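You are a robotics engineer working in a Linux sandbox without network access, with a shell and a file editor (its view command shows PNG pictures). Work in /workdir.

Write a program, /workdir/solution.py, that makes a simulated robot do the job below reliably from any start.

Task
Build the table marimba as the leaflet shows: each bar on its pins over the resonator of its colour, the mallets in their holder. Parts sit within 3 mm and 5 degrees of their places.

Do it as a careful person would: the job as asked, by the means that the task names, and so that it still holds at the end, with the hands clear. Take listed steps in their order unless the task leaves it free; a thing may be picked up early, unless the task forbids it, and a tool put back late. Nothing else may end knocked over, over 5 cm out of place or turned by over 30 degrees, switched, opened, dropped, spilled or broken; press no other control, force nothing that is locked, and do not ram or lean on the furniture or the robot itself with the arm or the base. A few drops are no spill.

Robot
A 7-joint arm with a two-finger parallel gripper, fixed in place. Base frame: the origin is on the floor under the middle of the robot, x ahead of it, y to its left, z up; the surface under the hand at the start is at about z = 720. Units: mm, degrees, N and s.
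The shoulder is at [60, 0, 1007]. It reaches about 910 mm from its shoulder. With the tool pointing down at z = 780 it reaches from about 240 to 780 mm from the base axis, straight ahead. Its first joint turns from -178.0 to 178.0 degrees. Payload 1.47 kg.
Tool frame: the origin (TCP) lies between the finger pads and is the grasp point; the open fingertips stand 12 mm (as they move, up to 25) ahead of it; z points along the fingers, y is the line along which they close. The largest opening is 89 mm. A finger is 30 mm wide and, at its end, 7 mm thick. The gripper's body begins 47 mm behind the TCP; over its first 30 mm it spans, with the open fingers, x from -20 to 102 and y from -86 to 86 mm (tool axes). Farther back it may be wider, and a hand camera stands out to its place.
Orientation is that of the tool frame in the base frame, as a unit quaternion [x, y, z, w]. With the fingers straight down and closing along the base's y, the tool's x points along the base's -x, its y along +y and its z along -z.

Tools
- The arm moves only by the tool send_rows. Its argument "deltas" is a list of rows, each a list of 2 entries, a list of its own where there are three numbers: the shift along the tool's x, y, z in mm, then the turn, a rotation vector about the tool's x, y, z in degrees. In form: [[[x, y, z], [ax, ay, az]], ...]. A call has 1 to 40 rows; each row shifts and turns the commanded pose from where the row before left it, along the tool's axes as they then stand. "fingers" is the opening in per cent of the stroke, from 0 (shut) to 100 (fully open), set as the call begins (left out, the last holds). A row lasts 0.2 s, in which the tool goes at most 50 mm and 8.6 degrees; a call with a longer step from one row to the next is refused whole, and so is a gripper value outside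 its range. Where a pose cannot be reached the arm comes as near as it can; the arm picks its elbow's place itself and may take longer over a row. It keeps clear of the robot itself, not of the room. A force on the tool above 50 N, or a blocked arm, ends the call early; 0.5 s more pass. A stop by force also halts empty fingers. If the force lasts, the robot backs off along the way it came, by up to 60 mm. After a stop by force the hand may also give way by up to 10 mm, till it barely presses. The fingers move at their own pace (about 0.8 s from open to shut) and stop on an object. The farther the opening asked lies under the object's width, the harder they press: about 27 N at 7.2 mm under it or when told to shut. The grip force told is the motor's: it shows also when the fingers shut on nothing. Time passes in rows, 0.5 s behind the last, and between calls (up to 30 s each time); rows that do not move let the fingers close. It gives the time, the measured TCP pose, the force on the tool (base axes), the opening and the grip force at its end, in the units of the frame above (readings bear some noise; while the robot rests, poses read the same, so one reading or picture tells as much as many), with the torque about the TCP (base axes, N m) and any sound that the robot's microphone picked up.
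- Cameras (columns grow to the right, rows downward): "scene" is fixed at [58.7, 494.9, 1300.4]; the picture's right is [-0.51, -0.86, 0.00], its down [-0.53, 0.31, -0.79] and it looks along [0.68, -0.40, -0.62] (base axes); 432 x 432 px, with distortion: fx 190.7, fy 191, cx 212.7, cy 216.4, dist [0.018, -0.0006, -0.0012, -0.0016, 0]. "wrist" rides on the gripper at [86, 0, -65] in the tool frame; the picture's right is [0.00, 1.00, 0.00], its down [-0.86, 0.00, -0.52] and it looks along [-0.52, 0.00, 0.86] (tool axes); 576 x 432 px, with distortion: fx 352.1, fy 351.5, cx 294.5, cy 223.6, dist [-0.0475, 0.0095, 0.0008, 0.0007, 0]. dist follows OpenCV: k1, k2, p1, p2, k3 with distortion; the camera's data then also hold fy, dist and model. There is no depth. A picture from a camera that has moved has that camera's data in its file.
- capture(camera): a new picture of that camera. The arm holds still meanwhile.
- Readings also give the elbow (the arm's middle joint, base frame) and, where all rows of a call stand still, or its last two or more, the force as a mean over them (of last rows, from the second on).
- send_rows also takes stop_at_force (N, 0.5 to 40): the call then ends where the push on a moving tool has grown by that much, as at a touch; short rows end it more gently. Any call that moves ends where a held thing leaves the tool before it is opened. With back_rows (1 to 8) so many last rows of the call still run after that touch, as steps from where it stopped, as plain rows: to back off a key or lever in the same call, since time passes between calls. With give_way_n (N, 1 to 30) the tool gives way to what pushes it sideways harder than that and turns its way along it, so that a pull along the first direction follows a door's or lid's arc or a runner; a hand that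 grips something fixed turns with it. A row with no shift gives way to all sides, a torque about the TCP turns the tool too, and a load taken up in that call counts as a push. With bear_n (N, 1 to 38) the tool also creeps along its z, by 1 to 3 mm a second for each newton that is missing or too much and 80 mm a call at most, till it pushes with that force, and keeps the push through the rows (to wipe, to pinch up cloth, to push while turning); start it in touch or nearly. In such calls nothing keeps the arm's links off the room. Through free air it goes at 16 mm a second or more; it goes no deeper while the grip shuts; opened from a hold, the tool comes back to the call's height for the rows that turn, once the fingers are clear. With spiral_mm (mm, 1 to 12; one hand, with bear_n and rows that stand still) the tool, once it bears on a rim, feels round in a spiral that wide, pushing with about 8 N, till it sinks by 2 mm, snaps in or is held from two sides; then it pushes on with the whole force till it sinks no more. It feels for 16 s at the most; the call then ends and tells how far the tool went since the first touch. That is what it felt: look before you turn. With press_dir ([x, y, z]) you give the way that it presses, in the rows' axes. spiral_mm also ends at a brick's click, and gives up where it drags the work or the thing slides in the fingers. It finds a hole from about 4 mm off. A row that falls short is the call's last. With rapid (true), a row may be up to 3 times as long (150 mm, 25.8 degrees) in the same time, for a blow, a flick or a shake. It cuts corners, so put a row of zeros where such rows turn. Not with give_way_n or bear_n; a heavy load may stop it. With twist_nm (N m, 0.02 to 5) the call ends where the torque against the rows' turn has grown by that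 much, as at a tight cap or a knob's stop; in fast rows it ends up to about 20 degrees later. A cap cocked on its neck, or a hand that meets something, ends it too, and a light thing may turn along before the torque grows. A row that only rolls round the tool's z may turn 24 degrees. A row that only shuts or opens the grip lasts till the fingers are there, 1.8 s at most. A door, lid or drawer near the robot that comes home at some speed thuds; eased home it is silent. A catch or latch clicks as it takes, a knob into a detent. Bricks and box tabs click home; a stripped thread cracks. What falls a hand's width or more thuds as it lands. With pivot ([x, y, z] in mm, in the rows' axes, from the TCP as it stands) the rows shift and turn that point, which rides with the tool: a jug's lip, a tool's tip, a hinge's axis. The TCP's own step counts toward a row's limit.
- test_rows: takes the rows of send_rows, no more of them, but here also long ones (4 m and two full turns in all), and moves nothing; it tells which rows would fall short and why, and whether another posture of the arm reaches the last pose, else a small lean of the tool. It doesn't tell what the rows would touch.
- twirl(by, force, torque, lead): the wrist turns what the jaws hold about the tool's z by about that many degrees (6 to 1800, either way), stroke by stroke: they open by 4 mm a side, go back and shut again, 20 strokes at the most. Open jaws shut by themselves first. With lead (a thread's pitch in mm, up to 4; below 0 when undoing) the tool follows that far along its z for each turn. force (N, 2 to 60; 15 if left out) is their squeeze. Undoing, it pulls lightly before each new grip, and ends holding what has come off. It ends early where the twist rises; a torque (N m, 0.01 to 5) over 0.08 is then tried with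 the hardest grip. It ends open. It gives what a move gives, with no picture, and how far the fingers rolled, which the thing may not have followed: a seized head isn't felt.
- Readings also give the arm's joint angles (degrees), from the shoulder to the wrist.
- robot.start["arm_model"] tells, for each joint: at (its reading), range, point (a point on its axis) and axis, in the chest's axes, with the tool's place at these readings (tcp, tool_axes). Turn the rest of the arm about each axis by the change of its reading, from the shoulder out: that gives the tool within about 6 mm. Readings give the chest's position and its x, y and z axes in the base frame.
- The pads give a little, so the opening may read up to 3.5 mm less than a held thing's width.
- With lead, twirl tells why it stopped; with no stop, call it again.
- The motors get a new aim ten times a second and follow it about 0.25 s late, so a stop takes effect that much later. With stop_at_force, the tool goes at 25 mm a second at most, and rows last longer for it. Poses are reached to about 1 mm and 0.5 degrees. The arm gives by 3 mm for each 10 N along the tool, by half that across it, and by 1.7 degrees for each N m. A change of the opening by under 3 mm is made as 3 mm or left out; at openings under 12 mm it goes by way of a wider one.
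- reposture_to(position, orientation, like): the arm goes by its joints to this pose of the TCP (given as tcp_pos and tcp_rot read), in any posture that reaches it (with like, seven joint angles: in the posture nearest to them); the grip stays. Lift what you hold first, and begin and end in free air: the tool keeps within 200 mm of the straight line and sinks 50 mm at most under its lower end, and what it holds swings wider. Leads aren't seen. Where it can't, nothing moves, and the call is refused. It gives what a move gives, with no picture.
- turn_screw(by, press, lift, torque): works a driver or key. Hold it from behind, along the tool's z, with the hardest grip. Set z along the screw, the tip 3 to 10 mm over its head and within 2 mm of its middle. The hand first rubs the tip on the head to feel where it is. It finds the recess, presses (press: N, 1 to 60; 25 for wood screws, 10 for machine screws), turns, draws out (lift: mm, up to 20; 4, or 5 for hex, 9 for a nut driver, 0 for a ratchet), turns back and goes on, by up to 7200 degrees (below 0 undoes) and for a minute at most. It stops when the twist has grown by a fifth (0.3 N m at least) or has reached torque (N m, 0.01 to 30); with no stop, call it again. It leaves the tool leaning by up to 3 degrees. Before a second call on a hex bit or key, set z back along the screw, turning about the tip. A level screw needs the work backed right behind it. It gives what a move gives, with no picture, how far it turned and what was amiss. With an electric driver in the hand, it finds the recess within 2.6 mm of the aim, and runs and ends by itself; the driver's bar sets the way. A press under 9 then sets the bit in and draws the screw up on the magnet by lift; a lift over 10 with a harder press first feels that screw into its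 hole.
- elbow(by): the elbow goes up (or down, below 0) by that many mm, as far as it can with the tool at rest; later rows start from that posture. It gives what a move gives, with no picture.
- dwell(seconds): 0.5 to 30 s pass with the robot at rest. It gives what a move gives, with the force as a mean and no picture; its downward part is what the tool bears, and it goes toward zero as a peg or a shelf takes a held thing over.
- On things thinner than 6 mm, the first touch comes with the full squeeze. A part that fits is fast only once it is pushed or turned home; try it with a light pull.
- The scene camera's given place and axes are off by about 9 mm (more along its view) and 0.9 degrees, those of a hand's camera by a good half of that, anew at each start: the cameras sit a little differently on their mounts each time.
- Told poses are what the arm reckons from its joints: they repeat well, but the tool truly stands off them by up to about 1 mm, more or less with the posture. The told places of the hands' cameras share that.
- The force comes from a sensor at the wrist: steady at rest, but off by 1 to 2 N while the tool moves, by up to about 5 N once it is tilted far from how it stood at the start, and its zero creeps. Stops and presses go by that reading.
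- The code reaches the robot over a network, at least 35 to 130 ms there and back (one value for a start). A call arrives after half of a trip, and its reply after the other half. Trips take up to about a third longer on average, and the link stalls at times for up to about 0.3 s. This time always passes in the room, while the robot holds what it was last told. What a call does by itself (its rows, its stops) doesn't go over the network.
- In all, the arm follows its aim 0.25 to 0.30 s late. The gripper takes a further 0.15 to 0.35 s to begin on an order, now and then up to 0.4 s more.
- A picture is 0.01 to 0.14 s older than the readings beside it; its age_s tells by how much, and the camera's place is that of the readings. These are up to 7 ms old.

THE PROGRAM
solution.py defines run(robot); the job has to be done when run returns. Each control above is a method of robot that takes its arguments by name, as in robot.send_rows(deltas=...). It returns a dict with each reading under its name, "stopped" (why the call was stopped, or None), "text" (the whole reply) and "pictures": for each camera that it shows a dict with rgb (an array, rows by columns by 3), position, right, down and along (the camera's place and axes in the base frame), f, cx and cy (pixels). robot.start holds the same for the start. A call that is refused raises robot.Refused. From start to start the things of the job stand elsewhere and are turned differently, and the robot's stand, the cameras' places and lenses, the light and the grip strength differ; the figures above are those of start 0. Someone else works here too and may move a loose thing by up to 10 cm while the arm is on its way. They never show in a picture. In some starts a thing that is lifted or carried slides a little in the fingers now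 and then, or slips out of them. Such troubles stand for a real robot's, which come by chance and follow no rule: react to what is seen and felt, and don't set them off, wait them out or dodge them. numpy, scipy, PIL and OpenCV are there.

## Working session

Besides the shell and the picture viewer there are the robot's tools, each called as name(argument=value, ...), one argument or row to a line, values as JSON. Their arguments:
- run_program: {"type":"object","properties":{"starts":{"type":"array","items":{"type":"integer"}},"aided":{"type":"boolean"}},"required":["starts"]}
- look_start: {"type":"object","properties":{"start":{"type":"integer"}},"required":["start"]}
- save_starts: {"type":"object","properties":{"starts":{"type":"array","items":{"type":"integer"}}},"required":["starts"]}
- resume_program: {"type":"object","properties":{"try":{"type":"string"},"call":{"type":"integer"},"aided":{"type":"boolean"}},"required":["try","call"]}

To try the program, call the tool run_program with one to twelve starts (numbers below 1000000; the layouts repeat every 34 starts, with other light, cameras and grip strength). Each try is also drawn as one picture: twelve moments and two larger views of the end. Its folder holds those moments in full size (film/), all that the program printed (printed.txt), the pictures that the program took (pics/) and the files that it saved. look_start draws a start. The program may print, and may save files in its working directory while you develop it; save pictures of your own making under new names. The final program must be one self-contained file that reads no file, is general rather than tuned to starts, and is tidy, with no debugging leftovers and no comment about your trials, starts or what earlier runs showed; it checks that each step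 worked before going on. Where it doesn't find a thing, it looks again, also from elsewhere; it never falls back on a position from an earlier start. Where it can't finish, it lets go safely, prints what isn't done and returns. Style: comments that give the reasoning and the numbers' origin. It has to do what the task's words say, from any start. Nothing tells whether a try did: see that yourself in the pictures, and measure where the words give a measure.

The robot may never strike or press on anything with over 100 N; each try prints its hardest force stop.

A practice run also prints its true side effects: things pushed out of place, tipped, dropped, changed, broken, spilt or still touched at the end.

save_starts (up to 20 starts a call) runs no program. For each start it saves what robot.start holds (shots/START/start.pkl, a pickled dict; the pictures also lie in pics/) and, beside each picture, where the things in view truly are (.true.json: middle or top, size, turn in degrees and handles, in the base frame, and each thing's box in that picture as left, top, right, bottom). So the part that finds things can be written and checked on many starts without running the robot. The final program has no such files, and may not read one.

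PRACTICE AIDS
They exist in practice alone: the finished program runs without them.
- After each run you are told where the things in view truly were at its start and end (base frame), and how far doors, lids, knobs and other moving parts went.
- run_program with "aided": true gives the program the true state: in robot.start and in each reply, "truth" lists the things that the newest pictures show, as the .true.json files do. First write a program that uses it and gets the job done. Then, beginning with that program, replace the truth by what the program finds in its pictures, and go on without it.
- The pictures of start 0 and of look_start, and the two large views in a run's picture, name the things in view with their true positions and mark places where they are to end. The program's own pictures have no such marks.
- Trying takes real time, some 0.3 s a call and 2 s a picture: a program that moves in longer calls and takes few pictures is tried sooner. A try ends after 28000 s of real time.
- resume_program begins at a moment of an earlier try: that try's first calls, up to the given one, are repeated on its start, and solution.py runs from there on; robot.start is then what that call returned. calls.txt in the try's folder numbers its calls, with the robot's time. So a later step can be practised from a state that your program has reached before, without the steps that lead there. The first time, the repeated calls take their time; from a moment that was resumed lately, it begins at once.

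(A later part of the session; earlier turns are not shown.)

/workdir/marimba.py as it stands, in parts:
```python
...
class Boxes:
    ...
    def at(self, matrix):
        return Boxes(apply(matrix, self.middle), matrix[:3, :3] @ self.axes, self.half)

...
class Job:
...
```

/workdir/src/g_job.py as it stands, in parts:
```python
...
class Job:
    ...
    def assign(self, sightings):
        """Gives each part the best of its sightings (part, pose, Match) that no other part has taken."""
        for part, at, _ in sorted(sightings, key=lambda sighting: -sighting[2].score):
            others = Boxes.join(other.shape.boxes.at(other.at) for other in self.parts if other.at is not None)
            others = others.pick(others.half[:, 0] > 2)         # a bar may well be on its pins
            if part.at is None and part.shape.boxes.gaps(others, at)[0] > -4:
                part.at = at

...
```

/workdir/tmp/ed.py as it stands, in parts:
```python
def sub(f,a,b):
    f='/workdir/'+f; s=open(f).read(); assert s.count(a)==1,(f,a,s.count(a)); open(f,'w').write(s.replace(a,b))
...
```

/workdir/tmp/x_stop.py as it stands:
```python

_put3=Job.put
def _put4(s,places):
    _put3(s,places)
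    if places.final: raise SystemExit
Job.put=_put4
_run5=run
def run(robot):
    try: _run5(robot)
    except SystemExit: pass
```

```bash
cd /workdir && sed -n 360,700p src/g_job.py; cat mk.sh build.sh tmp/lg.sh tmp/res.py tmp/t48.py
```

```text
            raise Trouble(f"the hand finds no room to take the {part.name}")
        over, on, after = path
        part.failed.append(after)       # if the part is dragged again, it did fail
        if self.face(part, over, on, 0):
            if arm.slide(raised(on, 10), step=5, feel=5) and not arm.slide(raised(on, -10), step=2, feel=4):
                arm.press(5, after[:3, 3] - on[:3, 3], give_way_n=2, stop_at_force=20)
                part.seen = part.seen + after[:3, 3] - on[:3, 3]
            part.at = None
            self.arrive(arm.slide(raised(arm.aim, LIFT), step=12))

    def approach(self, part):
        """Plans a grip and brings the hand before it, till a picture from there shows the part where it was planned."""
        for _ in range(5):
            self.look_for(part, part.seen)
            part.seen = part.at[:3, 3]
            plan, places = self.prepare(part)
            self.plan = plan
            if plan is None:
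                self.drag(part)
            elif self.face(part, plan.path[3], plan.path[0], plan.opening):
                paths, cost, _ = self.planner(part).takings(part.at, plan.width, plan.hold[None])
                if np.isfinite(cost[0]):
                    return plan._replace(path=paths[0]), places
        raise Trouble(f"the {part.name} is not where it seemed to be")

    def take(self, part, plan):
        arm, grip = self.arm, plan.path[0]
        self.arrive(arm.slide(plan.path[2], grip @ pose(-35 * Z), step=20))
        # Fingertips that are to end just over something go on till they touch it: that gives the deepest hold.
        by_touch = finger_boxes(plan.width + 1).gaps(Boxes.join([self.fixed(), part.shape.boxes.at(part.at)]),
                                                     grip @ pose(1.5 * Z))[0] < 0
        if not arm.slide(grip @ pose(2 * by_touch * Z), step=4, feel=5):
            if apply(inverse(grip), arm.tool[:3, 3])[2] < -2:
                arm.slide(plan.path[3], step=15)
                part.at = None
                raise Trouble(f"the fingers met something on their way to the {part.name}")
        # The frame is light: a part that jams in it would drag it along.
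        in_frame = part.shape.boxes.gaps(Boxes.join([FRAME.boxes.at(self.frame), self.boxes_of(True)]), part.at)[0] < -2
        arm.close_gently() if in_frame else arm.fingers(0)
        # The pads give by up to 3.5 mm.
        if not plan.width - 4.5 < arm.opening < plan.width + 2.5:
            arm.fingers(plan.opening)
            arm.slide(plan.path[3], step=15)
            part.at = None
            raise Trouble(f"the fingers did not close on the {part.name} as they should")
        self.held, self.plan = part, plan._replace(hold=inverse(part.at) @ arm.aim)
        self.held_width, part.origin, part.at = arm.opening, part.at, None
        if in_frame:
            arm.draw_up(way_in(part) + 5)
        start = arm.aim
        self.arrive(arm.slide(raised(start, 6), raised(start, 16), raised(start, LIFT), step=12))

    def sight_held(self):
        """Looks at the held part and notes how it is held. Gives the picture."""
        part, picture = self.held, self.look()
        guess, things, axes = picture.tool @ inverse(self.plan.hold), self.things(), picture.tool[:3, :3]
        pad = picture.tool @ pose(14 * Z)

        def fitted(start, reaches, play, bonus=0.0):
            at = fit(part.shape, start, [picture], things, reaches, play, axes)
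            return Match(part.shape, at, [picture], things, within=1.2).edges + bonus, at

        # One picture leaves depth and pitch vague, so unless it clearly says otherwise the part is as it was taken.
        firm = (0.4, 0.5, 0.4, 0.3, 0.3, 0.3)
        sliding = (6, 1, 6, 1, 8, 1)        # between flat pads it can only slide, and turn about their axis
        if part.kind == "mallet":           # a round head turns every way, but cannot slide far and still be held
            firm, sliding = (1.5, 0.5, 0.1, 3, 3, 1), (3, 0.5, 1, 8, 8, 1)
        if part.kind == "panel":            # edge on, it shows nothing of a shift along it; its weight draws it down
            firm, sliding = (0.1, 0.5, 6, 0.3, 0.1, 0.3), (0.1, 1, 6, 1, 8, 1)
        fits = [fitted(guess, (6,) + WIDE[2:] if part.kind in ("resonator", "bar", "rail") else (12, 9) + WIDE, firm, 0.07),
                fitted(guess, (12, 9) + WIDE, sliding)]
        if max(score for score, _ in fits) < 0.75 and part.kind != "panel":
            slips = spread_over(lattice(range(-12, 13, 3), [0], range(-15, 10, 3)),
                                [rot(by * Y) for by in np.arange(-40, 41, 2.5)])
            search = Search(part.shape, [picture], NOTHING, guess[2, 3])
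            fits += [fitted(at, WIDE, sliding) for at in search.best(pad @ slips @ inverse(pad) @ guess, (0.7,) * 6)[0]]
        score, at = max(fits, key=lambda pair: pair[0])
        if part.kind == "panel":            # so the pads' middle is taken to stay where it was along it
            at = at @ pose((apply(inverse(at), pad[:3, 3]) - apply(inverse(guess), pad[:3, 3])) * X)
        if score > 0.55:
            self.plan = self.plan._replace(hold=inverse(at) @ picture.tool)
        return picture

    def line_up(self, places):
        """Holds the part over its goal and checks that by sight. Gives the tool's pose with the part in its goal."""
        part = self.held
        # A part that is being stood up may have swung in the fingers: it gets a first look well above the frame.
        stood_up = places.final and part.kind in ("resonator", "mallet") and angle(part.origin[:3, 2], Z) > 30
        high = [raised(self.plan.goal, up) @ self.plan.hold for up in (0, places.rise + 80)]
        for higher in (80 * (stood_up and self.arm.posture(high) is not None), 0, 0, 0, 0, 0):
            before = self.plan
            self.travel(raised(before.goal, places.rise + higher) @ before.hold, before.goal @ before.hold)
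            picture = self.sight_held()
            far, turned = apart(before.hold, self.plan.hold)
            if far > 3 or turned > 3:       # it has slid: the fingers may need other room now
                plan = self.planner(part).choose(None, [(before.width, self.plan.hold[None], np.zeros(1))], places)
                if plan is None:
                    raise Trouble(f"the {part.name} has slid too far in the fingers")
                self.plan = self.plan._replace(goal=plan.goal, drop=plan.drop)
            elif not higher:
                if places.final:
                    self.track_frame([picture])
                    self.plan = self.plan._replace(goal=self.seat_near(part, self.plan.goal))
                return self.plan.goal @ self.plan.hold
        raise Trouble(f"the {part.name} keeps sliding in the fingers")

    def start_in(self, target, depth):
        """Starts a long part into its seat. Gives the target, mended by what was felt, or None if an end stays out.

        An end that lands beside its slot or dowel makes hardly any force, since the part turns in the fingers at
        0.4 N m, but it shows in the torque. That end is rubbed about in steps of 1.5 mm, less than its play.
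        """
        arm = self.arm
        free, along, end = arm.wrench, self.plan.goal[:3, 0], np.zeros(3)
        for back, aside in ((0, 0), (1.5, 0), (0, 1.5), (0, -1.5), (1.5, -1.5), (1.5, 1.5), (3, 0)):
            tried = nudge(target, aside * np.cross(Z, end) - back * end)
            arm.slide(raised(tried, way_in(self.held) - depth), step=2)
            self.check_hold()
            force, torque = arm.wrench - free
            tipping = np.cross(Z, torque) @ along
            if force[2] < 3 and abs(tipping) < 0.15:
                return tried
            end = end if end.any() else along * np.copysign(1, tipping)
        self.caught_at(end)
        return None

    def caught_at(self, end):
        """The ends of a long part are out of sight: where one catches, it may well stand out farther than thought."""
        self.plan = self.plan._replace(hold=inverse(nudge(self.plan.goal, 1.5 * end)) @ self.plan.goal @ self.plan.hold)

    def hangs_askew(self):
        """Whether the panel has gone in with one end only. In a weak grip it turns without a torque to tell of it."""
        self.sight_held()
        slope = (self.arm.aim @ inverse(self.plan.hold))[2, 0]      # 54 mm of slot make it 0.16
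        if abs(slope) > 0.05:
            self.caught_at(np.sign(slope) * self.plan.goal[:3, 0])
        return abs(slope) > 0.05

    def lower(self, target):
        """Lowers the held part till it touches, or is as low as it is to go. Says whether it met anything."""
        arm, drop = self.arm, self.plan.drop
        above = arm.aim[2, 3] - target[2, 3]
        end = raised(target, drop or -4)
        if above > 14:
            arm.slide(raised(target, above - 2), step=3)
        if above - drop < 14 or arm.slide(raised(end, 10), step=4.5, feel=7):
            arm.slide(end, step=2, feel=6)
        self.check_hold()
        return arm.tool[2, 3] > end[2, 3] + 0.7

    def work_in(self, target, search):
        """Helps a part that has stuck on its way in. Says whether it is home.

        On a taper it needs only a push and a hand that gives way; on a rim the hand has to search.
        """
        arm = self.arm
        for manner in [{"give_way_n": 2}] + search * [{"spiral_mm": 3}]:
            # A part that has missed its hole stands 11 mm too high at the least.
            left = arm.tool[2, 3] - target[2, 3] - self.plan.drop
            if left > 4.5 and (self.held.kind != "mallet" or left < HOLDER_DEPTH - 2):     # a point would only skid
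                arm.press(min(1.5 + left / 12, 8), **manner)
                self.check_hold()
        left = arm.tool[2, 3] - target[2, 3] - self.plan.drop
        if self.plan.drop and left < -1:
            arm.slide(raised(arm.aim, -left), step=4)
        return left < 6

    def lean(self, target):
        """Leaves a mallet as upright as it will stay: on its point it topples right across the hole's play.

        Moving the head 7 mm aside levers the point to one wall; moving it 3.6 mm to the other side then levers the
        point to the hole's middle. The stick rests on the rim, with its own middle 2 mm off the axis.
        """
        arm = self.arm
        outward = np.copysign(1, (target[:3, 3] - apply(self.frame, HOLDER_Y * Y)) @ target[:3, 1]) * Y
        down = raised(target, arm.tool[2, 3] - target[2, 3] - 0.5)
        up = raised(down, 2)
        arm.slide(up, up @ pose(-7 * outward), up @ pose(3.6 * outward), down @ pose(3.6 * outward), step=1)

    def put(self, places):
        """Brings the held part to its goal, lets go and checks in a picture that it is there."""
        part, arm = self.held, self.arm
        for attempt in range(5):
            target = self.line_up(places)
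            height = arm.aim[2, 3]
            # The panel's slant is hard to see, so one end may meet its slot some mm after the other.
            for depth in {"panel": (4, 10), "rail": (4,)}.get(part.kind, ()):
                target = None if target is None else self.start_in(target, depth)
            if target is not None:
                if not self.lower(target) and part.kind in ("panel", "rail", "bar"):
                    arm.draw_up(height - arm.tool[2, 3])
                    raise Trouble(f"nothing bears the {part.name}, so it is not held as it seemed")
                askew = part.kind == "panel" and self.hangs_askew()
                if not places.final or (not askew and self.work_in(target, attempt > 0)):
                    break
            arm.draw_up(height - arm.tool[2, 3])
            self.check_hold()
            if attempt % 2:
                self.look_at_frame()
        else:
            raise Trouble(f"the {part.name} does not go in")
        if places.final and part.kind == "mallet":
            self.lean(target)
        self.let_go(self.plan.goal)
        picture = self.look()
        if not places.final:
            part.moves += 1
            self.recheck([picture], part.seen, 150, part)
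            return
        self.track_frame([picture])
        part.done = self.sits(part, [picture]) or self.sits(part, self.look_at_frame())
        if not part.done:
            part.at = None
            raise Trouble(f"the {part.name} did not stay in its place")
        # With its head 5.5 mm off, a mallet's middle is 3 mm off: it is better set again.
        if part.kind == "mallet" and apart(part.at, self.plan.goal)[0] > 5.5 and part.moves < 2:
            part.done, part.moves = False, part.moves + 1

    def miss(self, part, at):
        """How far a part at a pose is out of its seat, at the worse end."""
        return np.linalg.norm(apply(at, part.shape.ends) - apply(self.seat_near(part, at), part.shape.ends), axis=1).max()

    def sits(self, part, pictures):
        """Whether pictures show a part in its seat. It is sought at the seat's height: depth is hard to see."""
        guess = seat = self.seat_near(part, part.at)
        things, leans = self.things(part), part.kind == "mallet"
        if leans:
            guess = leanings(seat)[Search(part.shape, pictures, things, seat[2, 3]).scores(leanings(seat)).argmax()]
        at = fit(part.shape, guess, pictures, things, WIDE, (2, 2, 0.1, *[1 if leans else 0.1] * 2, 2))
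        edges = Match(part.shape, at, pictures, things, within=1.5).edges
        # In its seat a part shows some nine tenths of its edges, but with one end out of it still three quarters.
        if 0.65 < edges < 0.87 and len(pictures) > 1:
            rivals = [other for other, _ in find(part, pictures, things, seat[:3, 3], 200, seat)
                      if apart(other, seat)[0] < 40] + [fit(part.shape, at, pictures, things)]
            if any(self.miss(part, other) > 4 + 8 * leans and
                   Match(part.shape, other, pictures, things, within=1.5).edges > edges + 0.08 for other in rivals):
                return False
        # No part has more than 2 mm of play where it meets what takes it; at a mallet's head that makes 9 mm.
        if self.miss(part, at) > 3 + 7 * leans or edges < (0.65 if len(pictures) > 1 else 0.83):
            return False
        part.at = at
        return True

    def look_at_frame(self):
        pictures = self.look_from((apply(self.frame, eye), apply(self.frame, target), yaw)
                                  for eye, target, yaw in INSPECTION)
        if not pictures:
            raise Trouble("the arm finds no way to look at the frame")
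        self.track_frame(pictures)
        return pictures

    def let_go(self, at):
        """Opens the fingers a little and draws them straight up off the part, which is then at that pose."""
        part, arm, self.held = self.held, self.arm, None
        part.at, part.seen = at, at[:3, 3]
        arm.fingers(self.plan.width + LET_GO)
        start = arm.aim
        arm.slide(raised(start, 5), raised(start, 25), raised(start, 70), step=15)

    def put_back(self):
        """Sets the held part down where it was taken from. It is looked for anew before the next go."""
        part = self.held
        self.plan = self.plan._replace(goal=part.origin, drop=0)
        try:
            self.travel(raised(part.origin, LIFT) @ self.plan.hold, part.origin @ self.plan.hold)
            self.lower(part.origin @ self.plan.hold)
        except Trouble:
            if self.held:
                self.arm.slide(raised(self.arm.aim, TABLE_Z - self.load().lowest(self.arm.aim)), step=4, feel=4)
        if self.held:
            self.let_go(self.arm.aim @ inverse(self.plan.hold))
        part.at = None

    def install(self, part):
        """One go at a part. Says what went wrong, if anything."""
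        self.plan = None
        try:
            self.look_for(part, part.seen)
            if not part.done and apart(part.at, self.seat_near(part, part.at))[0] < 4:      # it has dropped right in
                part.done = self.sits(part, self.look_at_frame())
            while not part.done:
                plan, places = self.approach(part)
                self.take(part, plan)
                self.put(places)
        except Trouble as trouble:
            print(f"{part.name}: {trouble}")
            part.failed += [self.plan.path[0]] if self.plan else []
            if self.held:
                self.put_back()

    def build(self):
        """Goes through the leaflet's steps. Each is checked from three sides before the next one covers it."""
        self.find_the_frame()
        self.locate(self.overview)
        resonators, panel, rails, bars, mallets = ([part for part in self.parts if part.kind == kind]
                                                   for kind in ("resonator", "panel", "rail", "bar", "mallet"))
        # Those that stand go first, the tallest first: they topple at a touch.
        resonators.sort(key=lambda part: 0 if part.at is None else -part.at[2, 3])
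        for step in (resonators, panel, rails, bars[:4], bars, bars + mallets):
            for _ in range(6):
                for part in step:
                    self.install(part)
                pictures = self.look_at_frame()
                for part in step:
                    if part.done and not self.sits(part, pictures):
                        print(f"{part.name}: it has left its place")
                        part.done, part.at = False, None
                if all(part.done for part in step):
                    break
            else:
                raise Trouble("a step of the leaflet could not be finished")

    def give_up(self):
        """Sets down what is held and takes the hand out of the way."""
        try:
            if self.held:
                self.put_back()
            self.arm.slide(raised(self.arm.aim, max(0.0, TABLE_Z + 250 - self.load().lowest(self.arm.aim))), feel=10)
        except Trouble as trouble:
            print("The hand could not be taken away:", trouble)


def run(robot):
    job = Job(robot)
    try:
        job.build()
    except Exception as trouble:        # whatever the cause, the hand must not be left holding a part
        print("Stopped:", trouble)
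        job.give_up()
    left = [part.name for part in job.parts if not part.done]
    print("Not done: " + ", ".join(left) if left else "The marimba is built.")
#!/bin/bash
cd /workdir; ./build.sh; cat marimba.py tmp/debug.py > solution.py; python -m pyflakes marimba.py 2>/dev/null; python -c "import marimba"
#!/bin/bash
cd /workdir; cat src/[a-z]_*.py > ${1:-marimba.py}
#!/bin/bash
# brief log: only what is unusual
for r in "$@"; do for d in /workdir/runs/$r*; do echo "== $(basename $d) $(tail -1 $d/log.txt)"
sed 's/  */ /g' $d/log.txt | awk '/ cost /{cur=$0; shown=0; if ($0 ~ /final False/ || $0 !~ /drop 0/ || $0 !~ /cost [0-5]\./) {sub(/ hold.*/,""); print; shown=1}; next} /PRESS|RUBBED|NOT |! (put|take|approach|find)|FRAME|stop:|text:|swing|Error|missing \[.+\]/{ if(!shown && cur!=""){c=cur; sub(/ hold.*/,"",c); print c; shown=1}; print}' | cut -c1-${W:-125} | head -${N:-40}; done; done
"""res.py RUN PIC [extra.py]: solution.py that resumes just before that picture, with the Job's state of then."""
import sys,pickle,glob,os,re,numpy as np
run=glob.glob(f'/workdir/runs/{sys.argv[1]}*')[0];n=int(sys.argv[2]);start=re.search(r'start(\d+)',run).group(1)
calls=[l.split() for l in open(run+'/calls.txt') if l.strip() and l.split()[0].isdigit()]
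caps=[int(c[0]) for c in calls if c[-1]=='capture']
st=pickle.load(open(f'{run}/p{n:03}.pkl','rb'));first=pickle.load(open(f'{run}/p010.pkl','rb'))
S=pickle.load(open(f'/workdir/shots/{int(start)%34}/start.pkl','rb'))
L=lambda a:None if a is None else np.asarray(a).tolist()
state=dict(model={k:L(v) if not isinstance(v,str) else v for k,v in S['arm_model'].items()},chest=L(S['chest position']),E=L(st['E']),frame=L(st['frame']),tray=L(first['frame']),leaflet=L(st['leaflet']),parts=[(a,L(b),c) for a,b,c in st['parts']],aim=L(st['aim']),mount=L(st['mount']),miss=L(st['miss']),ov=run)
os.system('/workdir/mk.sh')
open('/workdir/solution.py','a').write(f'''
_ST={state!r};_OV=False
_A=lambda a: None if a is None else np.array(a)
def _resumed(self):
    self.mount_error,self.frame,self.tray,self.leaflet=(_A(_ST[k]) for k in ("E","frame","tray","leaflet"))
    pool=list(self.parts)
    for name,at,done in _ST["parts"]:
        part=[p for p in pool if p.name==name][0];pool.remove(part);part.at,part.done=_A(at),done
    self.arm.aim=_A(_ST["aim"]);self.arm.mount=_A(_ST["mount"]);self.arm.miss=_A(_ST["miss"])
    for v in ((180,0,0),(0,180,0),(130,0,0),(0,130,0),(127,127,0),(127,-127,0))*4:
        self.arm.comparisons.append(np.c_[rot(v),X,Y,rot(v)@(self.arm.mount@inverse(MOUNT))[:3,3]+self.arm.miss])
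    if _OV: self.overview=self.look_all_over()
Job.find_the_frame=_resumed
_loc=Job.locate
Job.locate=lambda s,pics,*a: pics and _loc(s,pics,*a)
_laf=Job.look_at_frame;_inst=Job.install;_sts=Job.sits
def _inst2(s,part):
    if not part.done: Job.look_at_frame=_laf;Job.sits=_sts
    return _inst(s,part)
Job.install=_inst2;Job.look_at_frame=lambda s:[];Job.sits=lambda *a:True
_run9=run
def run(robot):
    robot.start["arm_model"]=_ST["model"];robot.start["chest position"]=_ST["chest"]
    _run9(robot)
'''+(open(sys.argv[3]).read() if len(sys.argv)>3 else ''))
print(os.path.basename(run),'call',caps[n-1]-1)
from jb import *
import time
for run,ns,name in (('033_start49',(37,38,39),'panel'),('033_start60',(37,38,39),'panel'),('033_start91',(59,60,61),'panel'),('033_start91',(62,63),'panel'),('033_start91',(65,66,67),'panel'),('033_start91',(68,69),'panel'),('033_start95',(35,36,37),'panel')):
    j,p,st=getjob(run,ns[-1]);part=j.p[name];pics=[getpic('/workdir/runs/'+run,k)[0] for k in ns]
    seat=j.places(part).goals[0];part.at=seat;t=time.time()
    print(run,ns,j.sits(part,pics),round(time.time()-t,1))
    for at,m in sorted(find(part,pics,j.things(part),seat[:3,3],250,seat),key=lambda a:-a[1].score)[:4]:
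        print('    ',np.concatenate(difference(j.seat_near(part,at),at)).round(1),round(m.edges,2),round(m.ends,2),round(m.score,2),part.shape.boxes.gaps(j.things(part),at).round(1))
```

```bash
cd /workdir/tmp && export OMP_NUM_THREADS=1 OPENBLAS_NUM_THREADS=1 && cat > e1.py <<'E'
from ed import *
sub('g_job.py','key=lambda sighting: -sighting[2].score):','key=lambda sighting: -sighting[2].score - 0.3 * sighting[2].ends):')
E
python e1.py && cd .. && ./mk.sh && cat tmp/debug.py tmp/x_stop.py tmp/jb.py && ls runs | tail -14 && grep -n "panel" runs/033_start95/log.txt | head
```

```text
Traceback (most recent call last):
  File "/workdir/tmp/e1.py", line 2, in <module>
    sub('g_job.py','key=lambda sighting: -sighting[2].score):','key=lambda sighting: -sighting[2].score - 0.3 * sighting[2].ends):')
    ~~~^^^^^^^^^^^^^^^^^^^^^^^^^^^^^^^^^^^^^^^^^^^^^^^^^^^^^^^^^^^^^^^^^^^^^^^^^^^^^^^^^^^^^^^^^^^^^^^^^^^^^^^^^^^^^^^^^^^^^^^^^^^^^
  File "/workdir/tmp/ed.py", line 2, in sub
    f='/workdir/'+f; s=open(f).read(); assert s.count(a)==1,(f,a,s.count(a)); open(f,'w').write(s.replace(a,b))
                       ~~~~^^^
FileNotFoundError: [Errno 2] No such file or directory: '/workdir/g_job.py'
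```

```bash
cd /workdir/tmp && export OMP_NUM_THREADS=1 OPENBLAS_NUM_THREADS=1 && cat ed.py && cat > e1.py <<'E'
from ed import *
sub('src/g_job.py','key=lambda sighting: -sighting[2].score):','key=lambda sighting: -sighting[2].score - 0.3 * sighting[2].ends):')
E
python e1.py && cd .. && ./mk.sh && cat tmp/debug.py tmp/x_stop.py tmp/jb.py && ls runs | tail -14 && grep -n "panel" runs/033_start95/log.txt | head
```

```text
def sub(f,a,b):
    f='/workdir/'+f; s=open(f).read(); assert s.count(a)==1,(f,a,s.count(a)); open(f,'w').write(s.replace(a,b))
def block(f,a,b,new):
    f='/workdir/'+f; s=open(f).read(); assert s.count(a)==1,(f,a,s.count(a)); i=s.index(a); j=s.index(b,i+1) if b else len(s); open(f,'w').write(s[:i]+new+s[j:])


# ---- debugging
import time as _time, pickle as _pickle, traceback as _tb
np.set_printoptions(precision=2, suppress=True, linewidth=200)
_log = open("log.txt", "w")
_S = dict(n=0, job=None, t=_time.process_time())
def log(*a):
    j = _S["job"]
    print(f"[{j.arm.reading['time_s']:.0f}]" if j else "", *a, file=_log, flush=True)
def _wrap(cls, name, after):
    f = getattr(cls, name)
    def g(self, *a, **k):
        try:
            r = f(self, *a, **k)
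        except Trouble as e:
            log("  !", name, e); raise
        after(self, r, *a, **k)
        return r
    setattr(cls, name, g)
def _d(a, b): return np.concatenate(difference(a, b))
def _init(self, r, *a): _S["job"] = self
_wrap(Job, "__init__", _init)
def _look(self, p):
    _S["n"] += 1
    st = dict(rgb=cv2.imencode(".png", p.rgb.astype(np.uint8))[1], told=p.told, focal=p.focal, centre=p.centre, dist=p.dist, opening=self.arm.opening, E=self.mount_error, mount=self.arm.mount, miss=self.arm.miss,
              aim=self.arm.aim, frame=self.frame, leaflet=self.leaflet, parts=[(q.name, q.at, q.done) for q in self.parts], held=self.held and self.held.name, hold=self.plan and self.plan.hold, goal=self.plan and self.plan.goal)
    _pickle.dump(st, open(f"p{_S['n']:03}.pkl", "wb"))
    log("  pic", _S["n"], "lag", _d(self.arm.aim, p.tool), "q", self.arm.joints.round())
_wrap(Job, "look", _look)
_wrap(Job, "find_the_frame", lambda s, r: log("frame", s.frame[:3, 3], rot_vector(s.frame[:3, :3]), "E", _d(np.eye(4), s.mount_error), "leaflet", s.leaflet is not None and s.leaflet[:3, 3]))
_wrap(Job, "locate", lambda s, r, *a: log("  located; missing", [p.name for p in s.missing()]))
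def _prep(s, r, part):
    p = r[0]
    if p is None: return log(part.name.upper(), part.at[:3, 3].round(), "NO PLAN")
    log(part.name.upper(), part.at[:3, 3].round(), f"cost {p.cost:.1f} w{p.width:.0f}/{p.opening:.0f} tilt {tilts(p.path[0]):.0f}/{tilts(p.goal @ p.hold):.0f} drop {p.drop:.0f} final {r[1].final}", "hold", p.hold[:3, 3])
_wrap(Job, "prepare", _prep)
_wrap(Job, "approach", lambda s, r, part: log("  approach: moved", _d(s.arm.aim, r[0].path[3])))
_wrap(Job, "take", lambda s, r, *a: log("  took: width", s.arm.opening, s.arm.reading["grasp_force"], "F", s.arm.reading["force"]))
def _send(s, r, rows, **k):
    _S["sends"] = _S.get("sends", 0) + 1
    if r and "by as much as was asked" not in r: log("  stop:", r[:18] if "by as much as was asked" in r else r[:150], "F", s.reading["force"], "T", s.reading["torque"], "w", s.opening)
    t = s.reading["text"]
    for w in ("sound", "heard", "short"):
        if w in t and not r: log("  text:", t[max(0, t.index(w) - 60):t.index(w) + 100].replace("\n", " "))
_wrap(Arm, "send", _send)
def _swing(s, r, target, joints, splits=2):
    if not r or splits < 2 or abs(s.joints - joints).max() > 25: log("  swing", splits, r, s.reading["stopped"], joints.round(), s.joints.round())
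_wrap(Arm, "swing", _swing)
_wrap(Job, "lower", lambda s, r, target: log("  lowered", _d(target, s.arm.tool), "F", s.arm.reading["force"], "T", s.arm.reading["torque"]))
_wrap(Arm, "press", lambda s, r, t, *a, **k: log("  PRESS", a, k, s.tool[:3, 3], "F", s.reading["force"]))
_wrap(Job, "work_in", lambda s, r, target, search: r or log("  NOT IN", _d(target, s.arm.tool)))
_si = Job.start_in
def _start(self, target, depth):
    n = _S.get("sends", 0); r = _si(self, target, depth)
    log("  start_in" if _S["sends"] - n == 1 else "  RUBBED", depth, _S["sends"] - n - 1, r is not None and _d(target, r), "W", self.arm.wrench.ravel())
    return r
Job.start_in = _start
_sh = Job.sight_held
def _sight(self):
    h = self.plan.hold; r = _sh(self)
    m = Match(self.held.shape, r.tool @ inverse(self.plan.hold), [r], self.things(), within=1.5)
    log("  held: change", _d(inverse(h), inverse(self.plan.hold)), f"edges {m.edges:.2f} paint {m.paint:.2f} n {m.count}")
    return r
Job.sight_held = _sight
_tf = Job.track_frame
def _track(self, pictures):
    f = self.frame; r = _tf(self, pictures)
    if self.frame is f or apart(f, self.frame)[0] > 1.0: log("  FRAME", len(pictures), _d(f, self.frame)[[0, 1, 5]], "total", _d(self.tray, self.frame)[[0, 1, 5]])
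    return r
Job.track_frame = _track
def _sits(s, r, part, pictures):
    seat = s.seat_near(part, part.at); m = Match(part.shape, part.at, pictures, s.things(part), within=1.5)
    log("  sits" if r else "  NOT SITTING", part.name, len(pictures), f"edges {m.edges:.2f} n {m.count}", _d(seat, part.at))
_wrap(Job, "sits", _sits)
for _n in ("travel", "put", "line_up", "look_for"): _wrap(Job, _n, lambda *a, **k: None)
_run = run
def run(robot):
    try:
        _run(robot)
    except Exception:
        log(_tb.format_exc()); print(_tb.format_exc()[-600:])
    log("cpu", round(_time.process_time() - _S["t"]), "pictures", _S["n"])
_b = Job.build
def _build(self):
    try: _b(self)
    except Trouble: raise
    except Exception: log("Error", _tb.format_exc()); raise
Job.build = _build
_run2 = run
def run(robot):
    f = robot.reposture_to
    class R:
        def __getattr__(s, n): return getattr(robot, n)
        def reposture_to(s, **k):
            try: return f(**k)
            except robot.Refused as e:
                log("  REFUSED", str(e)[:220]); raise
    _run2(R())

_put3=Job.put
def _put4(s,places):
    _put3(s,places)
    if places.final: raise SystemExit
Job.put=_put4
_run5=run
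def run(robot):
    try: _run5(robot)
    except SystemExit: pass
from pv import *
import re
class Fake:
    Refused=Exception
    def __init__(s,st): s.start=st
def getjob(run,n):
    run=glob.glob(f'/workdir/runs/{run}*')[0];start=int(re.search(r'start(\d+)',run).group(1))
    p,st=getpic(run,n);first=pickle.load(open(f'{run}/p010.pkl','rb'))
    j=Job(Fake(pickle.load(open(f'/workdir/shots/{start%34}/start.pkl','rb'))))
    j.mount_error,j.frame,j.tray,j.leaflet=st['E'],st['frame'],first['frame'],st['leaflet']
    pool=list(j.parts)
    for name,at,done in st['parts']:
        q=[a for a in pool if a.name==name][0];pool.remove(q);q.at,q.done=at,done
    j.overview=[getpic(run,k)[0] for k in range(1,10)]
    for v in j.overview: v.camera=v.told@st['E']
    j.arm.aim=st['aim'];j.p={q.name:q for q in j.parts}
    return j,p,st
031_start45
032_start4
033_start44
033_start49
033_start52
033_start55
033_start59
033_start60
033_start64
033_start66
033_start76
033_start79
033_start91
033_start95
111:[367]   sits panel 1 edges 0.89 n 33 [ 0.03 -0.    0.   -0.    0.    0.15]
115:[378]   sits panel 3 edges 0.98 n 206 [ 0.26 -0.05  0.    0.01  0.04  0.01]
```

```bash
cd /workdir && grep -n -A22 "PANEL" runs/033_start49/log.txt | cut -c1-170 | head -40; grep -n -A22 "PANEL" runs/033_start60/log.txt | cut -c1-170 | head -30; sed -n 100,116p runs/033_start95/log.txt | cut -c1-150
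```

```text
134:[295] PANEL [401. -41. 753.] cost 1.0 w6/20 tilt 10/10 drop 0 final True hold [-4.35  0.   24.65]
135-[302]   pic 34 lag [ 0.16  0.3   0.15 -0.12 -0.03 -0.  ] q [-15. -11.   0. 150.  14.  45.  66.]
136-[302]   approach: moved [ 0.3   2.51 -0.   -0.    0.   -0.04]
137-[310]   took: width 5.9 21.9 F [-0.4, 0.0, -0.8]
138-[314]   pic 35 lag [ 0.39  0.23  0.12 -0.16 -0.05  0.08] q [-13.  -8.   3. 135.  12.  55.  72.]
139-[314]   held: change [ 0.    0.12  1.09  0.03  0.58 -0.11] edges 0.84 paint 1.00 n 21
140-[316]   start_in 4 0 [0. 0. 0. 0. 0. 0.] W [-0.3   0.2   0.2  -0.11 -0.06  0.02]
141-[317]   start_in 10 0 [0. 0. 0. 0. 0. 0.] W [-0.1   0.3   0.8  -0.17 -0.03  0.02]
142-[322]   lowered [-0.01  0.2  -3.05 -0.44 -0.13  0.09] F [-0.6, 0.1, 0.3] T [-0.22, -0.08, -0.02]
143-[325]   pic 36 lag [ 0.38 -0.69  0.27 -0.03  0.01  0.08] q [-13.  -7.   2. 135.  13.  56.  72.]
144-[325]   sits panel 1 edges 0.76 n 64 [-0.23 -0.   -0.   -0.   -0.   -0.19]
145-[330]   pic 37 lag [-0.35  0.21  0.39  0.01 -0.3  -0.15] q [ 16. -33.  -0. 144. -13.  43. -40.]
146-[333]   pic 38 lag [-0.29 -0.32  0.92 -0.1  -0.11 -0.26] q [ -18.  -12.   -3.  121.   23.   76. -165.]
147-[338]   pic 39 lag [ 0.42  0.11 -0.3   0.02  0.26 -0.01] q [-34. -22.   0. 131.  20.  51.  19.]
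148-[338]   sits panel 3 edges 0.71 n 207 [-0.34 -0.    0.   -0.01 -0.   -0.13]
149-[338] RAIL [315. -41. 736.] cost 3.0 w14/28 tilt 10/10 drop 0 final True hold [-11.55   0.    25.2 ]
150-[345]   pic 40 lag [ 0.01  0.03 -0.43 -0.12 -0.06 -0.09] q [-20. -26.   0. 165.  13.  45.  60.]
151-[345]   approach: moved [ 0.25 -0.15 -0.   -0.   -0.   -0.02]
152-[352]   took: width 14.1 22.7 F [-0.1, 0.1, -1.2]
153-[358]   pic 41 lag [-0.13 -0.31 -0.13  0.01 -0.06 -0.03] q [ -2.  11.   4. 114. -13.  56. -78.]
154-[358]   held: change [-0.3   0.07  0.05  0.02 -0.02 -0.06] edges 0.95 paint 0.20 n 143
155-[361]   start_in 4 0 [0. 0. 0. 0. 0. 0.] W [-0.2   0.1  -0.5   0.01 -0.02  0.01]
156-[363]   lowered [ 0.13 -0.18  0.23  0.06 -0.11  0.05] F [-0.5, 0.0, 0.6] T [0.21, -0.01, 0.08]
87:[283] PANEL [400. 109. 753.] cost 0.9 w6/20 tilt 10/10 drop 0 final True hold [ 4.35  0.   24.65]
88-[291]   pic 34 lag [-0.4  -0.38  0.24 -0.17  0.04  0.03] q [ 24.  -7.   1. 145. -12.  47. -56.]
89-[291]   approach: moved [ 0.23 -2.32 -0.   -0.    0.   -0.02]
90-[298]   took: width 6.0 27.1 F [-0.2, -0.5, -0.7]
91-[302]   pic 35 lag [ 0.45 -0.11 -0.03 -0.14  0.01  0.03] q [ 21.  -4.   0. 130. -11.  57. -62.]
92-[302]   held: change [ 0.   -0.25  0.43 -0.01  0.    0.17] edges 0.86 paint 1.00 n 25
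93-[306]   RUBBED 4 2 [-1.5  0.   0.   0.   0.   0. ] W [ 1.5  -3.3   0.5   0.   -0.07 -0.01]
94-[312]   RUBBED 10 5 [-1.5 -1.5  0.   0.   0.   0. ] W [ 2.5  -1.1   0.    0.08 -0.15  0.03]
95-[315]   lowered [ 1.29  0.15 32.32  0.21 -0.33 -0.13] F [0.6, -0.4, 0.0] T [0.15, -0.12, 0.04]
96-[320]   PRESS () {'give_way_n': 2} [457.41 117.19 849.5 ] F [0.6, -0.7, 0.5]
97-[324]   pic 36 lag [-1.   -0.14  0.37 -0.04  0.04  0.  ] q [ 20.  -5.   0. 130.  -9.  58. -64.]
98-[324]   sits panel 1 edges 0.79 n 64 [-0.84  0.   -0.    0.   -0.   -0.06]
99-[327]   pic 37 lag [-0.07  0.33  0.56 -0.16  0.26  0.13] q [ 36. -18.   1. 131. -23.  48. -13.]
100-[330]   pic 38 lag [ 0.44 -0.05  0.66  0.11 -0.04 -0.05] q [   1.  -18.   -1.  128.   25.   66. -146.]
101-[335]   pic 39 lag [-0.47 -0.25  0.22 -0.16  0.08 -0.09] q [-12. -35.   1. 142.   8.  47.  48.]
102-[335]   sits panel 3 edges 0.70 n 177 [-0.22 -0.01  0.01  0.   -0.01  0.69]
103-[335] RAIL [356. 109. 736.] cost 2.6 w14/28 tilt 10/10 drop 0 final True hold [11.55  0.   25.2 ]
104-[343]   pic 40 lag [ 0.24 -0.04  0.32  0.01  0.16 -0.  ] q [ 27. -11.   2. 152. -12.  44. -52.]
105-[343]   approach: moved [ 0.99  0.29 -0.   -0.01  0.   -0.02]
106-[350]   took: width 14.1 27.9 F [-0.3, 0.0, -0.6]
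107-[357]   pic 41 lag [-0.6  -0.14 -0.11 -0.03  0.14 -0.02] q [ 17.  16.   1. 107. -11.  61. -63.]
108-[357]   held: change [ 0.21 -0.2  -0.06  0.05 -0.07  0.11] edges 0.96 paint 0.20 n 143
109-[359]   start_in 4 0 [0. 0. 0. 0. 0. 0.] W [ 0.2   0.3  -0.2  -0.02  0.03  0.  ]
[336]   sits red resonator 3 edges 0.96 n 167 [ 0.37 -0.11  0.02 -0.01 -0.03  0.31]
[336] PANEL [352.   9. 754.] cost 1.1 w6/20 tilt 10/10 drop 0 final True hold [ 4.35  0.   24.65]
[344]   pic 39 lag [-0.02  0.49  0.04 -0.03  0.02  0.12] q [ 11. -23.   0. 160. -14.  46. -69.]
[344]   approach: moved [-0.32  0.97 -0.    0.    0.    0.07]
[351]   took: width 5.9 21.4 F [0.3, -0.4, -0.9]
[356]   pic 40 lag [ 0.02 -0.29 -0.45 -0.05  0.01  0.09] q [ 11. -18.  -2. 145. -13.  55. -74.]
[356]   held: change [ 0.   -0.01  0.43  0.02  0.    0.13] edges 0.73 paint 1.00 n 11
[358]   start_in 4 0 [0. 0. 0. 0. 0. 0.] W [ 0.3  -0.4  -1.1   0.04  0.04  0.01]
[359]   start_in 10 0 [0. 0. 0. 0. 0. 0.] W [ 0.1  -0.4  -0.8   0.04  0.02  0.01]
[364]   lowered [-0.08  0.6  -0.27 -0.15  0.1  -0.11] F [-0.2, -0.7, 0.1] T [0.05, 0.04, -0.01]
[367]   pic 41 lag [-0.24  0.43 -0.55 -0.06  0.01 -0.01] q [ 11. -18.  -2. 145. -13.  56. -74.]
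[367]   sits panel 1 edges 0.89 n 33 [ 0.03 -0.    0.   -0.    0.    0.15]
[370]   pic 42 lag [-0.52  0.37  0.39  0.22 -0.12  0.06] q [ 27. -39.   0. 147. -18.  49. -26.]
[374]   pic 43 lag [-0.07 -0.17 -0.54 -0.02 -0.05  0.01] q [ -15.  -25.   -2.  132.   23.   75. -160.]
[378]   pic 44 lag [-0.51  0.24  0.09  0.12 -0.01  0.21] q [-32. -37.   0. 142.  19.  54.  22.]
[378]   sits panel 3 edges 0.98 n 206 [ 0.26 -0.05  0.    0.01  0.04  0.01]
[378] RAIL [308.   9. 737.] cost 3.3 w14/28 tilt 10/10 drop 0 final True hold [11.55  0.   25.2 ]
```

```bash
cd /workdir && export OMP_NUM_THREADS=1 OPENBLAS_NUM_THREADS=1 && cat > tmp/x_panel.py <<'E'
_res0=Job.find_the_frame
def _res1(s):
    _res0(s)
    for p in s.parts:
        if p.kind=="panel": p.seen=p.at[:3,3];p.at=None;p.done=False
Job.find_the_frame=_res1
E
cat tmp/x_stop.py >> tmp/x_panel.py; python tmp/res.py 033_start49 37 tmp/x_panel.py
```

```text
033_start49 call 192
```

resume_program(
  try="033_start49",
  call=192,
)

```text
start 49: the program ran to its end; ended at 553 s after 150 calls; force stops 0; side effects: none; picture: runs/034_start49/film.png
truly, at the start (base frame, mm): red resonator middle [540.0, 260.0, 781.0], turned -90.0 degrees; red marimba bar middle [393.0, -350.0, 742.0], turned -90.0 degrees; orange resonator middle [611.0, -297.0, 777.0], turned -179.0 degrees; orange marimba bar middle [416.0, 178.0, 741.0], turned -89.0 degrees; yellow resonator middle [539.0, 416.0, 764.0], turned -92.0 degrees; yellow marimba bar middle [393.0, 315.0, 742.0], turned -90.0 degrees; green resonator middle [469.0, -412.0, 769.0], turned 162.0 degrees; green marimba bar middle [393.0, -295.0, 742.0], turned -90.0 degrees; teal resonator middle [584.0, 193.0, 765.0], turned 33.0 degrees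; teal marimba bar middle [376.0, 420.0, 733.0], turned -144.0 degrees; blue resonator middle [616.0, -355.0, 761.0], turned -161.0 degrees; blue marimba bar middle [345.0, -410.0, 742.0], turned 82.0 degrees; purple resonator middle [605.0, 353.0, 757.0], turned 133.0 degrees; purple marimba bar middle [332.0, 261.0, 740.0], turned 101.0 degrees; inlaid front panel middle [401.0, -40.0, 753.0], turned -90.0 degrees; pin rail middle [357.0, -40.0, 745.0], turned -90.0 degrees
truly, at the end (base frame, mm): red resonator middle [524.0, 99.0, 805.0], turned 0.0 degrees; red marimba bar middle [393.0, -350.0, 742.0], turned -90.0 degrees; orange resonator middle [525.0, 54.0, 809.0], turned -90.0 degrees; orange marimba bar middle [416.0, 177.0, 740.0], turned -90.0 degrees; yellow resonator middle [525.0, 9.0, 813.0], turned -90.0 degrees; yellow marimba bar middle [393.0, 315.0, 742.0], turned -90.0 degrees; green resonator middle [525.0, -36.0, 817.0], turned -90.0 degrees; green marimba bar middle [393.0, -295.0, 742.0], turned -90.0 degrees; teal resonator middle [525.0, -81.0, 821.0], turned 0.0 degrees; teal marimba bar middle [376.0, 420.0, 733.0], turned -144.0 degrees; blue resonator middle [525.0, -126.0, 825.0], turned -180.0 degrees; blue marimba bar middle [345.0, -410.0, 742.0], turned 82.0 degrees; purple marimba bar middle [332.0, 261.0, 740.0], turned 102.0 degrees; inlaid front panel middle [458.0, -35.0, 820.0], turned 90.0 degrees; pin rail middle [357.0, -40.0, 745.0], turned -90.0 degrees; marimba mallet middle [540.0, -465.0, 808.0], turned -90.0 degrees
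panel: nothing bears the panel, so it is not held as it seemed
panel: nothing bears the panel, so it is not held as it seemed
```

```bash
cd /workdir && cut -c1-170 runs/034_start49/log.txt
```

```text
[332]   pic 1 lag [-0.14 -0.83 -0.23 -0.02 -0.06 -0.18] q [  3. -30.   2. 140. -23.  63.  94.]
[337]   pic 2 lag [ 0.29 -0.13  0.04 -0.16  0.24 -0.19] q [-14. -30.  -0. 139.  23.  64. -96.]
[337]   located; missing []
[337] PANEL [457. -49. 809.] cost 1.1 w6/20 tilt 4/20 drop 0 final True hold [-8.56  0.   23.52]
[346]   pic 3 lag [ 0.11  0.19 -0.11  0.03  0.09  0.1 ] q [-11.  -5.   5. 132.  -1.  57.  86.]
[346]   approach: moved [-0.01 -0.85 -1.34  0.22  0.01  0.49]
[359]   took: width 5.9 22.6 F [-0.4, 0.4, -0.7]
[363]   pic 4 lag [ 0.32  0.28  0.1  -0.16 -0.    0.04] q [-12.  -4.  -4. 132.  22.  60.  61.]
[363]   held: change [ 0.59 -0.61  1.59 -0.36 -0.03 -0.72] edges 0.87 paint 1.00 n 42
[366]   start_in 4 0 [0. 0. 0. 0. 0. 0.] W [-0.8  -0.3  -1.    0.08 -0.09 -0.03]
[367]   start_in 10 0 [0. 0. 0. 0. 0. 0.] W [-0.5   0.6   0.    0.15 -0.03  0.03]
[372]   lowered [ 0.25  0.06 -3.72  0.3   0.11 -0.11] F [-0.3, -0.2, 0.2] T [0.35, -0.03, 0.02]
[377]   ! put nothing bears the panel, so it is not held as it seemed
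[381]   lowered [ 0.96  2.39 45.26 -0.34 -0.2   0.24] F [-0.2, 0.5, -0.9] T [-0.07, -0.02, 0.02]
[387]   pic 5 lag [-0.08 -0.35  0.03 -0.13  0.14 -0.03] q [ 16. -33.  -0. 144. -12.  43. -40.]
[391]   pic 6 lag [ 0.08  0.03  0.35 -0.27 -0.04 -0.3 ] q [ -20.  -12.   -2.  121.   23.   76. -165.]
[395]   pic 7 lag [ 0.08 -0.    0.62 -0.01 -0.21 -0.13] q [-34. -23.  -0. 132.  20.  50.  19.]
[395]   FRAME 3 [-0.61 -1.01  0.02] total [-0.84 -0.86 -0.04]
[398]   pic 8 lag [-0.    0.15 -0.34 -0.02 -0.07 -0.02] q [  2. -30.   0. 139. -24.  63.  94.]
[402]   pic 9 lag [ 0.46  0.   -0.21 -0.24  0.   -0.1 ] q [-18. -30.   1. 139.  24.  64. -97.]
[402]   located; missing ['panel']
[408]   pic 10 lag [ 0.29  0.29 -0.12 -0.35  0.07 -0.03] q [ 47. -21.   2. 132. -31.  49.  66.]
[411]   pic 11 lag [ 0.18 -0.26  0.23 -0.09  0.01  0.03] q [ 38.   2.  -4. 110.  14.  52. -43.]
[413]   pic 12 lag [-0.16 -1.14 -0.19  0.24 -0.22 -0.  ] q [ 16. -10.  -1. 119.  -4.  65. -74.]
[415]   pic 13 lag [-0.37 -0.11 -0.33  0.08 -0.12 -0.16] q [ -19.  -12.   -2.  121.   24.   75. -166.]
[415]   ! travel there is no free way
[415]   REFUSED it found no way there; nothing moved
[417]   swing 1 True None [ -22.  -29.   -1.  135.   25.   70. -114.] [ -24.  -29.    0.  135.   25.   71. -115.]
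[417]   REFUSED it found no way there; nothing moved
[419]   swing 0 True None [-25. -37.   0. 142.  25.  68. -89.] [-24. -37.  -0. 142.  25.  68. -88.]
[419]   REFUSED it found no way there; nothing moved
[419]   swing 0 False None [-25. -46.   0. 149.  25.  65. -63.] [-24. -37.  -0. 142.  25.  68. -88.]
[419]   swing 1 False None [-25. -46.   0. 149.  25.  65. -63.] [-24. -37.  -0. 142.  25.  68. -88.]
[419]   swing 2 False None [-25. -46.   0. 149.  25.  65. -63.] [-24. -37.  -0. 142.  25.  68. -88.]
[420]   REFUSED it found no way there; nothing moved
[422]   swing 1 True None [-25. -28.   0. 120.  13.  73. -70.] [-24. -28.  -1. 120.  12.  72. -69.]
[422]   REFUSED it found no way there; nothing moved
[423]   swing 0 True None [-25. -37.  -0. 135.  19.  69. -66.] [-25. -37.  -0. 135.  19.  69. -66.]
[423]   REFUSED it found no way there; nothing moved
[423]   swing 0 False None [-25. -46.   0. 149.  25.  65. -63.] [-25. -37.  -0. 135.  19.  69. -66.]
[423]   swing 1 False None [-25. -46.   0. 149.  25.  65. -63.] [-25. -37.  -0. 135.  19.  69. -66.]
[423]   swing 2 False None [-25. -46.   0. 149.  25.  65. -63.] [-25. -37.  -0. 135.  19.  69. -66.]
[423]   REFUSED it found no way there; nothing moved
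[424]   swing 1 True None [-25. -41.  -0. 142.  22.  67. -65.] [-24. -42.  -0. 142.  22.  67. -64.]
[424]   REFUSED it found no way there; nothing moved
[424]   REFUSED it found no way there; nothing moved
[424]   swing 0 False None [-25. -44.  -0. 146.  23.  66. -64.] [-24. -42.  -0. 142.  22.  67. -64.]
[424]   swing 1 False None [-25. -46.   0. 149.  25.  65. -63.] [-24. -42.  -0. 142.  22.  67. -64.]
[424]   swing 2 False None [-25. -46.   0. 149.  25.  65. -63.] [-24. -42.  -0. 142.  22.  67. -64.]
[426]   REFUSED it found no way there; nothing moved
[427]   swing 1 True None [-26. -28.   1. 120.  13.  73. -63.] [-24. -28.  -1. 120.  12.  72. -63.]
[427]   REFUSED it found no way there; nothing moved
[428]   swing 0 True None [-25. -37.  -0. 135.  19.  69. -63.] [-25. -37.   0. 134.  19.  69. -63.]
[428]   REFUSED it found no way there; nothing moved
[428]   swing 0 False None [-25. -46.   0. 149.  25.  65. -63.] [-25. -37.   0. 134.  19.  69. -63.]
[428]   swing 1 False None [-25. -46.   0. 149.  25.  65. -63.] [-25. -37.   0. 134.  19.  69. -63.]
[428]   swing 2 False None [-25. -46.   0. 149.  25.  65. -63.] [-25. -37.   0. 134.  19.  69. -63.]
[428]   REFUSED it found no way there; nothing moved
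[429]   swing 1 True None [-26. -41.   0. 137.  21.  71. -62.] [-27. -41.   1. 138.  22.  71. -62.]
[429]   REFUSED it found no way there; nothing moved
[429]   REFUSED it found no way there; nothing moved
[429]   swing 0 False None [-26. -43.   0. 139.  23.  72. -61.] [-27. -41.   1. 138.  22.  71. -62.]
[429]   swing 1 False None [-26. -45.   0. 140.  24.  73. -60.] [-27. -41.   1. 138.  22.  71. -62.]
[429]   swing 2 False None [-26. -45.   0. 140.  24.  73. -60.] [-27. -41.   1. 138.  22.  71. -62.]
[431]   REFUSED it found no way there; nothing moved
[432]   swing 1 True None [-26. -27.  -0. 115.  12.  77. -61.] [-27. -28.   0. 115.  12.  77. -61.]
[432]   REFUSED it found no way there; nothing moved
[434]   swing 0 True None [-27. -36.   0. 128.  18.  75. -61.] [-28. -37.   1. 128.  19.  75. -61.]
[434]   REFUSED it found no way there; nothing moved
[434]   swing 0 False None [-26. -45.   0. 140.  24.  73. -60.] [-28. -37.   1. 128.  19.  75. -61.]
[434]   swing 1 False None [-26. -45.   0. 140.  24.  73. -60.] [-28. -37.   1. 128.  19.  75. -61.]
[434]   swing 2 False None [-26. -45.   0. 140.  24.  73. -60.] [-28. -37.   1. 128.  19.  75. -61.]
[434]   ! travel there is no free way
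[434]   ! travel there is no free way
[435]   pic 14 lag [-0.05  0.4  -0.21  0.04  0.16  0.07] q [-33. -27.   1. 135.  29.  80. -98.]
[439]   pic 15 lag [ 0.21  0.19  0.12 -0.1  -0.19  0.09] q [-27.  -5.   3. 114.   5.  66.  64.]
[441]   pic 16 lag [ 0.33  0.28  0.37 -0.03 -0.2   0.19] q [-34.   7.  -5. 102. -12.  54.  37.]
[444]   pic 17 lag [ 0.8   0.5  -0.   -0.11 -0.11  0.07] q [-52. -12.  -3. 122.  33.  51. -73.]
[444]   located; missing []
[444] PANEL [459. -23. 815.] cost 1.0 w6/20 tilt 12/10 drop 0 final True hold [ 4.35  0.   24.65]
[456]   pic 18 lag [ 0.37 -0.51 -0.12  0.01  0.04 -0.06] q [-14.  -8.   2. 135.  15.  56.  70.]
[456]   approach: moved [-0.01  0.23 -1.05  0.12 -0.01 -0.06]
[463]   took: width 5.9 23.0 F [-0.9, 0.1, -1.1]
[468]   pic 19 lag [ 0.18 -0.45 -0.44  0.02  0.03 -0.07] q [ -1.  -9.   1. 137. -12.  53.  98.]
[468]   held: change [-0.82  0.04  4.67  0.01 -0.   -0.04] edges 0.83 paint 1.00 n 20
[468]   pic 20 lag [-0.21 -0.31  0.44  0.05 -0.05  0.01] q [ -1. -10.   1. 137. -12.  54.  98.]
[468]   held: change [-0.17  0.06  0.96  0.02 -0.   -0.05] edges 0.79 paint 1.00 n 20
[471]   start_in 4 0 [0. 0. 0. 0. 0. 0.] W [-0.3   0.   -0.9   0.02 -0.04  0.02]
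[473]   RUBBED 10 1 [-0.   1.5  0.   0.   0.   0. ] W [-0.6  -0.3  -0.5   0.06 -0.08  0.03]
[478]   lowered [-0.32 -0.12 -3.84 -0.07 -0.02  0.07] F [-0.4, -0.4, -0.5] T [0.08, -0.04, 0.02]
[483]   ! put nothing bears the panel, so it is not held as it seemed
[492]   lowered [ 0.33 -0.38 -4.57  0.12 -0.11  0.08] F [-1.0, 0.0, -1.0] T [0.04, -0.15, -0.03]
[499]   pic 21 lag [ 0.16  0.03  0.44  0.01  0.06 -0.13] q [ 15. -33.   0. 144. -12.  43. -40.]
[503]   pic 22 lag [-0.27 -0.2  -0.2   0.18  0.07  0.06] q [ -20.  -12.   -2.  121.   24.   76. -166.]
[507]   pic 23 lag [ 0.4  -0.51  0.28 -0.12 -0.1   0.08] q [-35. -22.   1. 131.  21.  50.  18.]
[510]   pic 24 lag [-0.21  0.12 -0.11  0.11 -0.01  0.07] q [  7. -30.  -0. 139. -24.  64.  95.]
[515]   pic 25 lag [-0.06  0.24 -0.3  -0.21  0.16 -0.07] q [-13. -30.   0. 139.  24.  64. -96.]
[515]   located; missing []
[515] PANEL [458. -22. 809.] cost 1.4 w6/20 tilt 9/10 drop 0 final True hold [ 5.39  0.   30.56]
[520]   pic 26 lag [ 0.07 -0.21  0.34 -0.02  0.22  0.14] q [ -12.   -4.    3.  130.    9.   60. -104.]
[520]   approach: moved [-1.33 -0.37 -0.68  0.38 -0.02  0.74]
[533]   took: width 5.9 23.1 F [-1.1, 0.1, -0.8]
[540]   pic 27 lag [ 0.1   0.47 -0.08 -0.01  0.08  0.14] q [-14.  -8.   3. 135.  12.  56.  72.]
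[540]   held: change [-1.29 -0.05 -7.34  0.02  0.    0.18] edges 0.81 paint 1.00 n 23
[541]   pic 28 lag [ 0.41  0.21 -0.24  0.03  0.09 -0.04] q [-14.  -8.   3. 135.  13.  55.  72.]
[541]   held: change [-0.12 -0.   -0.7  -0.    0.   -0.01] edges 0.81 paint 1.00 n 23
[544]   start_in 4 0 [0. 0. 0. 0. 0. 0.] W [-0.7  -2.7  -0.1   0.11 -0.11 -0.01]
[545]   start_in 10 0 [0. 0. 0. 0. 0. 0.] W [-1.   -4.    1.    0.18 -0.13 -0.01]
[550]   lowered [-0.17 -1.22  1.84 -0.    0.2  -0.12] F [-1.2, -2.9, 0.4] T [0.09, -0.14, -0.04]
[550]   pic 29 lag [-0.25 -1.17 -0.1   0.02  0.16 -0.11] q [-14.  -0.   3. 140.  14.  43.  69.]
[550]   held: change [ 0.21  0.02  1.21 -0.02 -0.   -0.14] edges 0.85 paint 1.00 n 22
[553]   pic 30 lag [ 0.16 -0.17 -0.41  0.01  0.07 -0.14] q [-14.  -8.   3. 135.  12.  56.  72.]
[553]   sits panel 1 edges 0.94 n 64 [-0.46  0.02 -0.    0.   -0.   -0.1 ]
```

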